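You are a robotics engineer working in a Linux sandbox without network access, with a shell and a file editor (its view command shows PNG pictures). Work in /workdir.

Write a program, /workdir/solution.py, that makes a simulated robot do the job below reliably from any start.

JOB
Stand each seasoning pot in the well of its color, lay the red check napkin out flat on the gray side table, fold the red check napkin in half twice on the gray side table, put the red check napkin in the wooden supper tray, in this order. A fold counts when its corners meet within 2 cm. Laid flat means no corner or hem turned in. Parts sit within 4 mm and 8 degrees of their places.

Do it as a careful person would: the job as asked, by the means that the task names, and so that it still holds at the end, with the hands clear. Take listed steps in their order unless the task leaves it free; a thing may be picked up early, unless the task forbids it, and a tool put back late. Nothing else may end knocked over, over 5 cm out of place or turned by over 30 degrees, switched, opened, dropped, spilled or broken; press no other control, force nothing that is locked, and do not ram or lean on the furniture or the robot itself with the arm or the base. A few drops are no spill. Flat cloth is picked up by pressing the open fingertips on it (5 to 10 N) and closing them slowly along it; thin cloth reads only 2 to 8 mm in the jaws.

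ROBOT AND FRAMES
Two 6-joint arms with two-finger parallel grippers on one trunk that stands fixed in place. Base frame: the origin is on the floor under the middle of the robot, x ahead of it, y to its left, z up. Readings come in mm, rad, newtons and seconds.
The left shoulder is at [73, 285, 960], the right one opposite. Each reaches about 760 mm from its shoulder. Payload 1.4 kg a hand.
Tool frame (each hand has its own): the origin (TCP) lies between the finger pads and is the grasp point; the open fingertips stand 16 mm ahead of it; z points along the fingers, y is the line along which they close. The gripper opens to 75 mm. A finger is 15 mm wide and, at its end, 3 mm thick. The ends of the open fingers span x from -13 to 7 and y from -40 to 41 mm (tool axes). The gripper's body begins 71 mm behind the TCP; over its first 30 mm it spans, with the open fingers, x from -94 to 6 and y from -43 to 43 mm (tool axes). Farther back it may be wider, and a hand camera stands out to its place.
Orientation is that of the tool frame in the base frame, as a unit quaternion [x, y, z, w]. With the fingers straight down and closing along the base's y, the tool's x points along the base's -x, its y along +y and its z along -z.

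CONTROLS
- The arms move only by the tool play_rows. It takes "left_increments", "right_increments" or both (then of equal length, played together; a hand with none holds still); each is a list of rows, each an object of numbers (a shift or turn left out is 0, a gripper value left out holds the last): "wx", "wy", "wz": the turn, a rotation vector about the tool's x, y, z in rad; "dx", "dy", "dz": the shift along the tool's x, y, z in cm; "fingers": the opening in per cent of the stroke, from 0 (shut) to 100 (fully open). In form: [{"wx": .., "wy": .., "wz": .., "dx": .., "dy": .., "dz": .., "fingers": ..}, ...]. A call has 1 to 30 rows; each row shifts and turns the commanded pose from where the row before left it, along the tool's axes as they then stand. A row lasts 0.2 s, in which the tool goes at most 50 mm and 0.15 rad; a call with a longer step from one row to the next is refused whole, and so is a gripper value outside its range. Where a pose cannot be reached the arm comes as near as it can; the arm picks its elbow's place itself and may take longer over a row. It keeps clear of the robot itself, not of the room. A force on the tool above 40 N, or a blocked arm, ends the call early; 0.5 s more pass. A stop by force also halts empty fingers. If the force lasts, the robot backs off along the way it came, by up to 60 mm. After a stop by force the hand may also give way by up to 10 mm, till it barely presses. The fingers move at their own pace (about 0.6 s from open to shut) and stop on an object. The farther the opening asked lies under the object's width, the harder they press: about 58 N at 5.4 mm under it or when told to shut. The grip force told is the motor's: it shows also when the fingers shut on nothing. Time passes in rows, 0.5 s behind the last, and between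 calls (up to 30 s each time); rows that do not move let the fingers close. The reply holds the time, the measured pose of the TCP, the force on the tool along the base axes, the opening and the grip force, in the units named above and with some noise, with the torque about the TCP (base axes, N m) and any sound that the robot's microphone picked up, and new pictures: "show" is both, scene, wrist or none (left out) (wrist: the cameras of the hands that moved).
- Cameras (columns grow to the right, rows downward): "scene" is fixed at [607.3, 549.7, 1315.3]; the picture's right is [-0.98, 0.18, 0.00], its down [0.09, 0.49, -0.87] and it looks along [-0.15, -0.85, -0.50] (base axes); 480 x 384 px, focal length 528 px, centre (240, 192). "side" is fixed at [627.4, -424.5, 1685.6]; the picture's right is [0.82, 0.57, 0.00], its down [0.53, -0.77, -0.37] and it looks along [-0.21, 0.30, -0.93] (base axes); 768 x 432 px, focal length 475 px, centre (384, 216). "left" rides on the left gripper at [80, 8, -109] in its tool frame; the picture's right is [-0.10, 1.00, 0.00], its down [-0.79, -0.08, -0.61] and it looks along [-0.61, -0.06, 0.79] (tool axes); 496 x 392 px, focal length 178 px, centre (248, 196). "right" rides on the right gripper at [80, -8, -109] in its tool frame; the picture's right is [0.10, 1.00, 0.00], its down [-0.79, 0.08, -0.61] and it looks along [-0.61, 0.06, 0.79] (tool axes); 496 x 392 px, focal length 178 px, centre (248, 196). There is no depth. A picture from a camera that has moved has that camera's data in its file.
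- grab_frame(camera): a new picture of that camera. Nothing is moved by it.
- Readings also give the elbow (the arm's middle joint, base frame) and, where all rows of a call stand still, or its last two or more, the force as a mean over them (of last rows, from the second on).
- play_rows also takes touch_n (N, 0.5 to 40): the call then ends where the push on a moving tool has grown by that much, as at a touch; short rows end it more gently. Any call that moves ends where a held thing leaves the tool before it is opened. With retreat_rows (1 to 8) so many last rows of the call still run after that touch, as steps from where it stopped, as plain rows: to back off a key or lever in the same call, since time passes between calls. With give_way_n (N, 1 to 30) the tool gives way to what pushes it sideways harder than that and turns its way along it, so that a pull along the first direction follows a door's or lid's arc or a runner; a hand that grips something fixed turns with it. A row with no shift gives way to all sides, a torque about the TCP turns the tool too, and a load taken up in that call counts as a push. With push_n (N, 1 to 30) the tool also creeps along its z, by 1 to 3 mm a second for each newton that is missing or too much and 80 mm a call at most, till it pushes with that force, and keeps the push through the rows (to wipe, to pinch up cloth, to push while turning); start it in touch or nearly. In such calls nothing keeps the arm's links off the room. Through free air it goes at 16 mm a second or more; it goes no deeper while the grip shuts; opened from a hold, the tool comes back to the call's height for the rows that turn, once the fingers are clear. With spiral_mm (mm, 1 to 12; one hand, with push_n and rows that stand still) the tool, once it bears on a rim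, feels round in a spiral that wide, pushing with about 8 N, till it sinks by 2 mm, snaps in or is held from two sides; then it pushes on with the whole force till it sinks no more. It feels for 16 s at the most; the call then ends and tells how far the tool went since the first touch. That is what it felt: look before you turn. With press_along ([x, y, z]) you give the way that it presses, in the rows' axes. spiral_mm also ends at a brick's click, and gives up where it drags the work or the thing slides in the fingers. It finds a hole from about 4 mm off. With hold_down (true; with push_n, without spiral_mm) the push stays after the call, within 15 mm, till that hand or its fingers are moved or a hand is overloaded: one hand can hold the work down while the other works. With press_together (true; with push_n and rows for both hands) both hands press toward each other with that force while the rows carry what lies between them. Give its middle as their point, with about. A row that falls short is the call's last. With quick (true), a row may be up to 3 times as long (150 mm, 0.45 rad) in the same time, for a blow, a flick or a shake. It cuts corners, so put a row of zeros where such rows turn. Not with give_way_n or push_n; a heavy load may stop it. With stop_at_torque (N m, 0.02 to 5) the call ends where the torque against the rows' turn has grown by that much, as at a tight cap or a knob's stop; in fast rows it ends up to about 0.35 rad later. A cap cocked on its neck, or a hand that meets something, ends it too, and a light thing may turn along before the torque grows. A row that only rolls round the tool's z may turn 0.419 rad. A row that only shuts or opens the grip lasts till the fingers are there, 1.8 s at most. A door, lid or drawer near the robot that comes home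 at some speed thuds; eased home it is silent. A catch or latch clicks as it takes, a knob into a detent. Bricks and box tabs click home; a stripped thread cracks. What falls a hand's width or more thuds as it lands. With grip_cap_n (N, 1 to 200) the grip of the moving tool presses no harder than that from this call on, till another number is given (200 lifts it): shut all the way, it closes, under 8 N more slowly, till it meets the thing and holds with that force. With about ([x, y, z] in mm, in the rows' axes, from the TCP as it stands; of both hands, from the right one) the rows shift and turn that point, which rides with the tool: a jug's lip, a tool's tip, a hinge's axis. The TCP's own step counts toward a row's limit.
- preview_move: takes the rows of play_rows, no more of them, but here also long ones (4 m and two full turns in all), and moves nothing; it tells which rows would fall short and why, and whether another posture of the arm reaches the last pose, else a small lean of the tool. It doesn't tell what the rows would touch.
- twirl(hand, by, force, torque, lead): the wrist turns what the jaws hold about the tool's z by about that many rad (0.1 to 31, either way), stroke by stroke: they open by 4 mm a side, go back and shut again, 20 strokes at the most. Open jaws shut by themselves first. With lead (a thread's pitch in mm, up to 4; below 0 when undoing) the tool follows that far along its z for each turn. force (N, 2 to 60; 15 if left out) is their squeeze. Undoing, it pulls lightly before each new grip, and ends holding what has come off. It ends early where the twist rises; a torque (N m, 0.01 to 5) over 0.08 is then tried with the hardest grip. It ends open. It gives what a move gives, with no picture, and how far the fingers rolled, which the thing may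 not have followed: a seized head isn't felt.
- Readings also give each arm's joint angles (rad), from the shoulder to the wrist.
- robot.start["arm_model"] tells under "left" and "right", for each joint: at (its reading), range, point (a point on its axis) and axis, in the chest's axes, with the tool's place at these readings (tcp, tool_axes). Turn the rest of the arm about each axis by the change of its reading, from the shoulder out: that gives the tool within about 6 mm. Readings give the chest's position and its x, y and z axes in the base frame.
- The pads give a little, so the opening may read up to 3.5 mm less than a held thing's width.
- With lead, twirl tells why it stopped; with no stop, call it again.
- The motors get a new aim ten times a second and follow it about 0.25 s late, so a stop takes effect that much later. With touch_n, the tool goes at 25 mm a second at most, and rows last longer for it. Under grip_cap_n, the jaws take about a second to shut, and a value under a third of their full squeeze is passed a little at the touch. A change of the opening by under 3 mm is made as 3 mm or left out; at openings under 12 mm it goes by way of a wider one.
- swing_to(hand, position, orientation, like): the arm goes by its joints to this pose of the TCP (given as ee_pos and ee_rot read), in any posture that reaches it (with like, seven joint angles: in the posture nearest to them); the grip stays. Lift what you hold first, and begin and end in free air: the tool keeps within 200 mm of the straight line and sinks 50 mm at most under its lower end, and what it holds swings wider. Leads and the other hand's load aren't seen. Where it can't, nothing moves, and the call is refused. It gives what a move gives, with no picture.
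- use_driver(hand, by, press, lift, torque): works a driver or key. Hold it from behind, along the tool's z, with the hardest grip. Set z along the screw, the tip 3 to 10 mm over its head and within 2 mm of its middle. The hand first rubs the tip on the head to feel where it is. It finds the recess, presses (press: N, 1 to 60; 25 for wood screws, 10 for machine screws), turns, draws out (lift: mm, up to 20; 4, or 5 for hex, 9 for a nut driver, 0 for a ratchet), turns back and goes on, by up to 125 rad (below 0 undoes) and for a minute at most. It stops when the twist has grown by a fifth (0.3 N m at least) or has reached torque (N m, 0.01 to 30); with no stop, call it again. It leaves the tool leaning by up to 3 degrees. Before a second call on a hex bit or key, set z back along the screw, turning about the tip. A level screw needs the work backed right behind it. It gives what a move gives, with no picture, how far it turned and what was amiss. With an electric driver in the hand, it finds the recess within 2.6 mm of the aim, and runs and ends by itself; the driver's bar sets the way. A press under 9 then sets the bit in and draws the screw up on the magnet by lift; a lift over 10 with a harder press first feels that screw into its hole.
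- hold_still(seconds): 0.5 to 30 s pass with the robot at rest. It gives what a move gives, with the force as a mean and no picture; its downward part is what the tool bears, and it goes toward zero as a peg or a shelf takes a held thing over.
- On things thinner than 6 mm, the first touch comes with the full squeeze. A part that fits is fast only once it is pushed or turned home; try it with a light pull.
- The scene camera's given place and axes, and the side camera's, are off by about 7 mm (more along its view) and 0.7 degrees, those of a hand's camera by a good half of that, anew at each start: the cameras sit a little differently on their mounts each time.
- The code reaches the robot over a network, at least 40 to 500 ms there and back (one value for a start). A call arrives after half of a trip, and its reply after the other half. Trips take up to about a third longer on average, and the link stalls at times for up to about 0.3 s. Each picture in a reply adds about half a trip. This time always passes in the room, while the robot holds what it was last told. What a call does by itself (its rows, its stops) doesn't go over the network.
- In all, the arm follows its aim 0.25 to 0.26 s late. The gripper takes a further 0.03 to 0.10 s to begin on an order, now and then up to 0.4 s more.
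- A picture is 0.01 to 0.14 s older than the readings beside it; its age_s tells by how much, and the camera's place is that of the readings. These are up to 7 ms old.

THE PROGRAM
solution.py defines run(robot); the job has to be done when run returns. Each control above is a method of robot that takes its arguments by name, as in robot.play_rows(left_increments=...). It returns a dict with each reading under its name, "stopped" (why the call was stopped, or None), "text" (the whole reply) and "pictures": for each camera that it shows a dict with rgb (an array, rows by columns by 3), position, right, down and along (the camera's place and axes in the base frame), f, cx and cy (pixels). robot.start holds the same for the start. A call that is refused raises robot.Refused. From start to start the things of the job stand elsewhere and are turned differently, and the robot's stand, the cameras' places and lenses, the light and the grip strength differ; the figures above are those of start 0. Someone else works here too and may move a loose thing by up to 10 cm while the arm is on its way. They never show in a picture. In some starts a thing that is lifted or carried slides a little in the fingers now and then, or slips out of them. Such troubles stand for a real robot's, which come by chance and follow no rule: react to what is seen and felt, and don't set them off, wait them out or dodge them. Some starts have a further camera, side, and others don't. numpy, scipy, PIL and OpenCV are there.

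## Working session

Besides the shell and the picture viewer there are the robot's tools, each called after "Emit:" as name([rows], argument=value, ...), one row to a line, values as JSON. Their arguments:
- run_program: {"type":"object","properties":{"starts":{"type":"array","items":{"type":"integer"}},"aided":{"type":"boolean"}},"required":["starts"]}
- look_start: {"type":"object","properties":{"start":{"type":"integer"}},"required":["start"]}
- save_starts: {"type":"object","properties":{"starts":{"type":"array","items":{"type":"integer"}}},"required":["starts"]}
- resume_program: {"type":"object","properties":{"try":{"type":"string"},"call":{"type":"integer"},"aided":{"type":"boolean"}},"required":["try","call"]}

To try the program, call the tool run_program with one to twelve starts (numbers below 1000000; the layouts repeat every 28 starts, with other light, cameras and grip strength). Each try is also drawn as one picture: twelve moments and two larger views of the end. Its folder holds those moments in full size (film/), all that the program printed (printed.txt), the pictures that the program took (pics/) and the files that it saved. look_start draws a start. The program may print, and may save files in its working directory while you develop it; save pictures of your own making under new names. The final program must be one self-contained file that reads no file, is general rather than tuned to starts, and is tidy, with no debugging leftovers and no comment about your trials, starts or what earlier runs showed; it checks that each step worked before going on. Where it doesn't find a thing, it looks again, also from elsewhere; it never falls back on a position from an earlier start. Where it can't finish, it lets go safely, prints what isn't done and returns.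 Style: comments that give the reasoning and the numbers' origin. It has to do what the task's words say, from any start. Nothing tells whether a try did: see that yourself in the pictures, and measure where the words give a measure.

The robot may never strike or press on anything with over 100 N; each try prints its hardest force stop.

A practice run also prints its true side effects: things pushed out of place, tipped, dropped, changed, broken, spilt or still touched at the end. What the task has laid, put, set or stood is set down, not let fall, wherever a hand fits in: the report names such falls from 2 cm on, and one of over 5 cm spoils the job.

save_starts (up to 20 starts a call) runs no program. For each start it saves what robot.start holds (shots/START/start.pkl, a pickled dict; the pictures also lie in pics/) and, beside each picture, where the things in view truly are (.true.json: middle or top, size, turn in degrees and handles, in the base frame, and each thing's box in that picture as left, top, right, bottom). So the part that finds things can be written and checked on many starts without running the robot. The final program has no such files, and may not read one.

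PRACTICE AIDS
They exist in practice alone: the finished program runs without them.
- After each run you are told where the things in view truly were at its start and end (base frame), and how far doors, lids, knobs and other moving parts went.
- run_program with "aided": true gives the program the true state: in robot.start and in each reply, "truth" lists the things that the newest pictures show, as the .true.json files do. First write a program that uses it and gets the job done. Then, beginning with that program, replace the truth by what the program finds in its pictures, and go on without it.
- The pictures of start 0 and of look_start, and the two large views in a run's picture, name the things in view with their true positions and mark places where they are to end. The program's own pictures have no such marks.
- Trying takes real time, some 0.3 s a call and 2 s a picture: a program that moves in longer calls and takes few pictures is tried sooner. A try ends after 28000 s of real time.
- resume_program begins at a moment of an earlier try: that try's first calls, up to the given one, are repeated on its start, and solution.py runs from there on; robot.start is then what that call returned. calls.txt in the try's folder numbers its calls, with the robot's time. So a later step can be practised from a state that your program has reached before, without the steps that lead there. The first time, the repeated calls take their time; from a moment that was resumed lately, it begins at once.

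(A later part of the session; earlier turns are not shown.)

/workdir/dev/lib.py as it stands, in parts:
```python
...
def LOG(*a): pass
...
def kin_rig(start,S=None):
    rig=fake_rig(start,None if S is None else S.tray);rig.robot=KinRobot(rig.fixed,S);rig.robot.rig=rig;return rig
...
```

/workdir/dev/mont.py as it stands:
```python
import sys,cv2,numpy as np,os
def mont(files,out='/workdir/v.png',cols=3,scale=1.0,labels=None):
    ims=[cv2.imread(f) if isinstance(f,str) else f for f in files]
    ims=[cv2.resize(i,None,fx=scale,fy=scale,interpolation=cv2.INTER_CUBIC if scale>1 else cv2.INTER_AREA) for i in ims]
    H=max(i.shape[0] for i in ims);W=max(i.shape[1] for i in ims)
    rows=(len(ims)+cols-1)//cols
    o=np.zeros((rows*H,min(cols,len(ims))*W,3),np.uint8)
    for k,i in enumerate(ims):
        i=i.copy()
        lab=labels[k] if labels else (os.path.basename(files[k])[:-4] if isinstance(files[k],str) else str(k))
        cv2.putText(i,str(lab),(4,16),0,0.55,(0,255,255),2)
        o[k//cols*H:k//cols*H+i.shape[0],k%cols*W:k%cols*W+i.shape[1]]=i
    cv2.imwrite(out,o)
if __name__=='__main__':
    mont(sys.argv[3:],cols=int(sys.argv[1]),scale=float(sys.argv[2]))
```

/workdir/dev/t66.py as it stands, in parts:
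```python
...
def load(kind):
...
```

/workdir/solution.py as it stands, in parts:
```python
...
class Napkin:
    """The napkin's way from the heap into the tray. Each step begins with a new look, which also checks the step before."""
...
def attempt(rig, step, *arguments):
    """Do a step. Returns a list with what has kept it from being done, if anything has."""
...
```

```bash
cd /workdir/dev; cat > t94.py <<'EOF'
import sys,pickle,types
import lib
from lib import kin_rig
sys.path.insert(0,'/workdir')
import solution as Z
R={n[-3:]:S for n,g,S in pickle.load(open('bay2.pkl','rb'))}
empty=types.SimpleNamespace(checked=False,share=0)
Z.survey_cloth=lambda rig:empty
init=Z.Napkin.__init__
def start(self,rig): init(self,rig); self.folds=2
Z.Napkin.__init__=start; Z.set_down=lambda rig:0
real_fetch=Z.fetch
for name,t in (('190',2000),('200',2000),('200',11500),('190',12050)):
    rig=kin_rig(200); rig.reading['t']=t
    if not hasattr(rig.robot,'Refused'): rig.robot.Refused=KeyError
    Z.survey_bay=lambda rig:R[name]
    def fetch(rig,s): print('   fetch'); rig.reading['t']=13000; return True
    Z.fetch=fetch
    print(name,t,Z.attempt(rig,Z.stow_napkin))
EOF
timeout 60 python3 t94.py; cd ..; python3 -m py_compile solution.py; grep -c "LOG\|DEBUG\|pickle\|truth" solution.py; grep -n -i "#.*\(start\b\|starts\|trial\|tries\|run \)" solution.py | cut -c1-170; sed -n '/^def layers_shifted/,$p' solution.py
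```

```text
0
23:# The arms, from robot.start["arm_model"]; its third joint is fixed and is left out.
543:        self.room = None   # the tray's frame at the start, which tells where the walls are
def layers_shifted(sight):
    """Whether the pull into the tray has drawn the upper layers off the lower ones. With corners that meet, the
    napkin reads up to 12 mm longer than its half. Shadows only add to that, so the view that reads least counts."""
    clear = [part for part in [sight] + sight.parts if part.patches and len(part.patches[0].nodes) > 44]
    return min(extent(part, 90, 180) for part in clear) > CHECK * CHECKS / 2 + 13


# ------------------------------------------------------------------- the job
PATIENCE = 11       # steps without a new fold after which the napkin is spread afresh; a failed one counts twice
TIME_LIMIT = 12000  # s; enough to begin afresh several times
ROUND_TIME = 1200   # s, about what it takes from the heap into the tray


def report(rig, news):
    print(f"{rig.reading['t']:.0f} s: {news}")


class Napkin:
    """The napkin's way from the heap into the tray. Each step begins with a new look, which also checks the step before."""

    def __init__(self, rig):
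        self.rig, self.spreader = rig, Spreader(rig)
        self.folds = None    # since it was last seen lying flat; None if it has to be spread
        self.steps = 0       # since `folds` last changed
        self.crease = None   # the bearing that the second crease should have
        self.askew = False   # whether its layers lay shifted when it was last seen in the tray

    def judge(self, sight):
        folds = count_folds(sight)
        if lies_flat(sight):
            folds = 0
        elif self.folds is None or folds not in (self.folds, self.folds + 1):
            folds = None
        elif folds > self.folds:
            leeway = 1 + 0.7 * ramp(TIME_LIMIT - self.rig.reading["t"], 1100, 600)   # when there is little time to do it again
            if overhang(sight, folds) > 11 * leeway or corner_misread(sight, folds) > 0.55 * leeway:
                report(self.rig, f"the corners of fold {folds} do not meet")
                folds = None
        self.steps = self.steps + 1 if folds == self.folds else 0
        self.folds = folds if self.steps < PATIENCE else None
        if self.steps == 0:
            report(self.rig, "the napkin " + {None: "has to be spread afresh", 0: "lies flat", 1: "is folded once", 2: "is folded twice"}[folds])
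        if self.folds == 2:
            self.crease = bearing(side_facing(sight, self.crease if self.steps else 180))
        if count_folds(sight) and self.steps == 0:
            self.spreader = Spreader(self.rig)

    def step(self):
        """True once it lies folded in the tray."""
        rig = self.rig
        sight = survey_cloth(rig)
        if not sight.checked or sight.share < 0.08:
            sight = survey_bay(rig)
            if self.folds == 2 and lies_in_bay(rig, sight):
                self.askew = layers_shifted(sight)
                if not self.askew or rig.reading["t"] > TIME_LIMIT - ROUND_TIME:
                    return True
                report(rig, "the layers have shifted on the way into the tray")
            self.folds = None
            if not (sight.checked and fetch(rig, sight)):
                raise Trouble("the napkin is not to be seen, or out of reach")
            return False
        self.judge(sight)
        if self.folds is None:
            self.spreader.step(sight)
        elif not self.advance(sight):
            self.steps += 1
            self.spreader.patience -= 2
            self.folds = self.folds or None   # a missed hem may have been turned in
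        return False

    def advance(self, sight):
        """False if the next step could not be made."""
        rig, patch = self.rig, sight.patches[0]
        if self.folds < 2:
            lengthwise = patch.steps_across(patch.frame(0)[1]) > 13
            return fold(rig, sight, self.folds + 1) if lengthwise else turn_strip(rig, sight)
        # The hand draws the napkin by its crease, so that has to face the tray.
        facing = wrap(self.crease - np.degrees(rig.cal.tray[2]))
        if -110 < facing < -32 and self.steps != 5:
            return to_tray(rig, sight, towards(self.crease))
        self.crease += 0.65 * wrap(-45 - facing)   # it follows the hand by 40 to 90 per cent
        return turn_square(rig, sight, wrap(-45 - facing))


def stow_napkin(rig):
    napkin, troubles, free, stowed = Napkin(rig), 0, True, False
    while not stowed and (rig.reading["t"] < TIME_LIMIT or napkin.folds == 2) and troubles < 6:
        try:
            if not free:
                set_down(rig)
                free = True
            stowed = napkin.step()
            troubles = max(troubles - 0.5, 0)
        except (Trouble, rig.robot.Refused) as trouble:
            report(rig, trouble)
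            troubles, free = troubles + 1, False
            napkin.steps += 1
    if not stowed:
        raise Trouble("the napkin is not " + {None: "laid flat", 0: "folded", 1: "folded twice", 2: "in the tray"}[napkin.folds])
    if napkin.askew:
        raise Trouble("the corners of the napkin in the tray do not meet")


def attempt(rig, step, *arguments):
    """Do a step. Returns a list with what has kept it from being done, if anything has."""
    try:
        step(rig, *arguments)
        return []
    except (Trouble, rig.robot.Refused) as trouble:
        return [str(trouble)]


def run(robot):
    rig = Rig(robot)
    undone = attempt(rig, Rig.calibrate)
    if undone:
        print("Not done: nothing has been moved, because", undone[0])
        return
    for todo in (COLOURS, [], []):
        undone = attempt(rig, seat_pots, todo)
        if not undone:
            break
        attempt(rig, free_pot_hand)
    # The pots come first; but the napkin can also be done without them, if the hand has come free.
    if holds_pot(rig) and rig.handled:
        undone.append("the napkin has not been touched")
    else:
        undone = attempt(rig, stow_napkin)
        if undone:
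            attempt(rig, set_down)
        undone += attempt(rig, seat_pots, [])   # the work beside them may have unseated one
        attempt(rig, free_pot_hand)
    attempt(rig, Rig.park_both)
    print("Not done: " + "; ".join(undone) if undone else "Done: the pots are in their wells, and the folded napkin is in the tray.")
Traceback (most recent call last):
  File "/workdir/dev/t94.py", line 14, in <module>
    rig=kin_rig(200); rig.reading['t']=t
  File "/workdir/dev/lib.py", line 75, in kin_rig
    rig=fake_rig(start,None if S is None else S.tray);rig.robot=KinRobot(rig.fixed,S);rig.robot.rig=rig;return rig
  File "/workdir/dev/lib.py", line 36, in fake_rig
    state,cov,fixed=pickle.load(open(f'/workdir/cache/{start}.pkl','rb'))
                                ~~~~^^^^^^^^^^^^^^^^^^^^^^^^^^^^^^^^^^^^
FileNotFoundError: [Errno 2] No such file or directory: '/workdir/cache/200.pkl'
```

View /workdir/runs/137_start205/film.png

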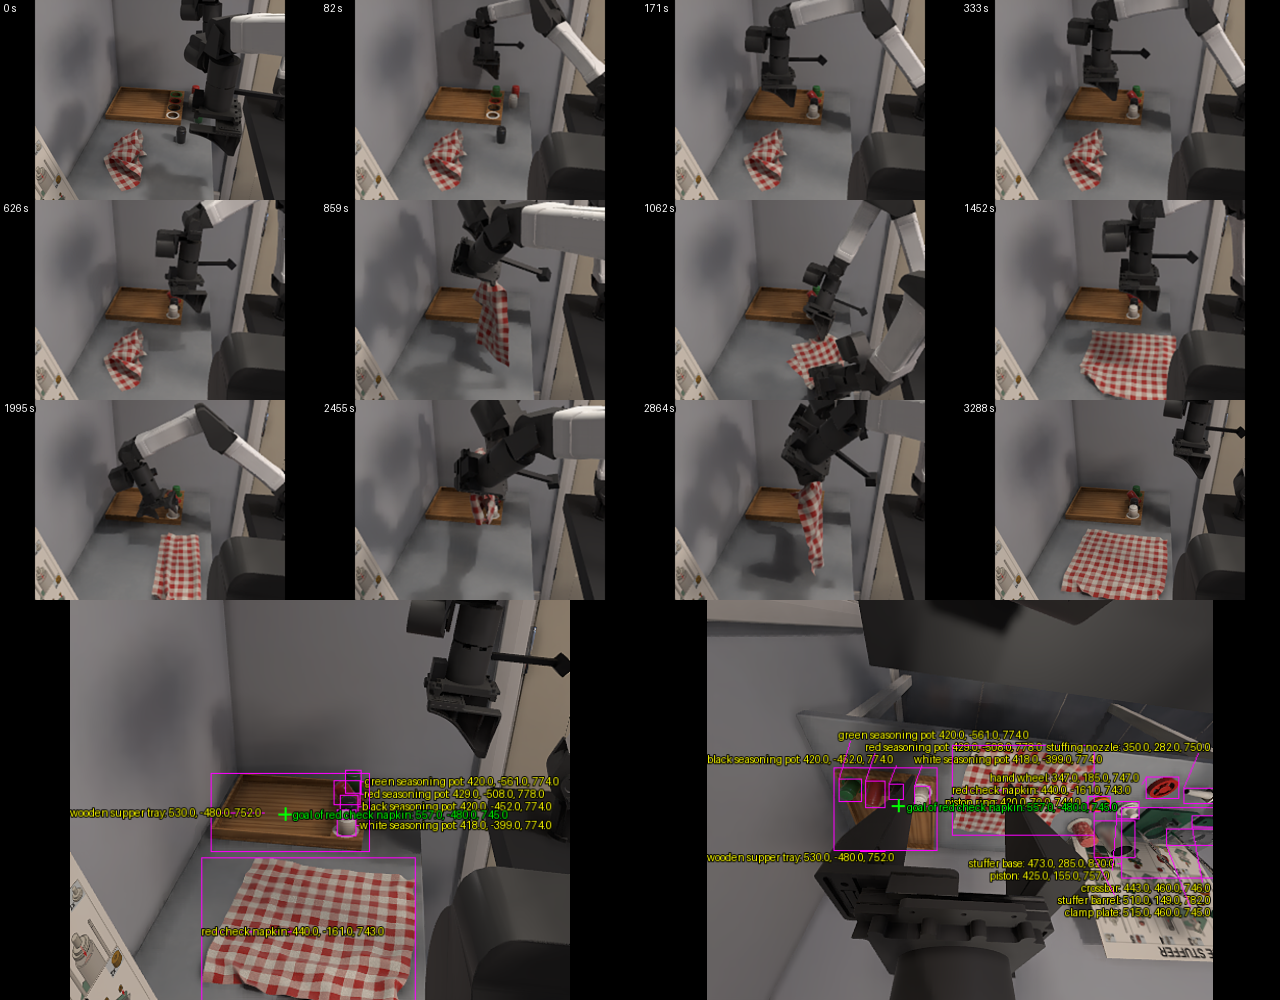

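```bash
cd /workdir/dev; sed -i "s/rig=kin_rig(200); rig.reading\['t'\]=t/import numpy as np; N=types.SimpleNamespace; rig=N(reading={'t':t},robot=N(Refused=KeyError),cal=N(tray=np.array([*(R[name].points.mean(0)-Z.BAY[:2]),0.])))/" t94.py; timeout 60 python3 t94.py; cd ..; cat runs/137_start204/printed.txt | head -3; grep -h -o -i "thud[a-z]*" runs/137_start20*/calls.txt | sort | uniq -c; python3 -c "import solution; print('ok')"
```

```text
190 2000 []
2000 s: the layers have shifted on the way into the tray
   fetch
200 2000 ['the napkin is not laid flat']
200 11500 ['the corners of the napkin in the tray do not meet']
190 12050 []
1412 s: the napkin has slipped
1814 s: the napkin lies flat
1947 s: the napkin is folded once
ok
```

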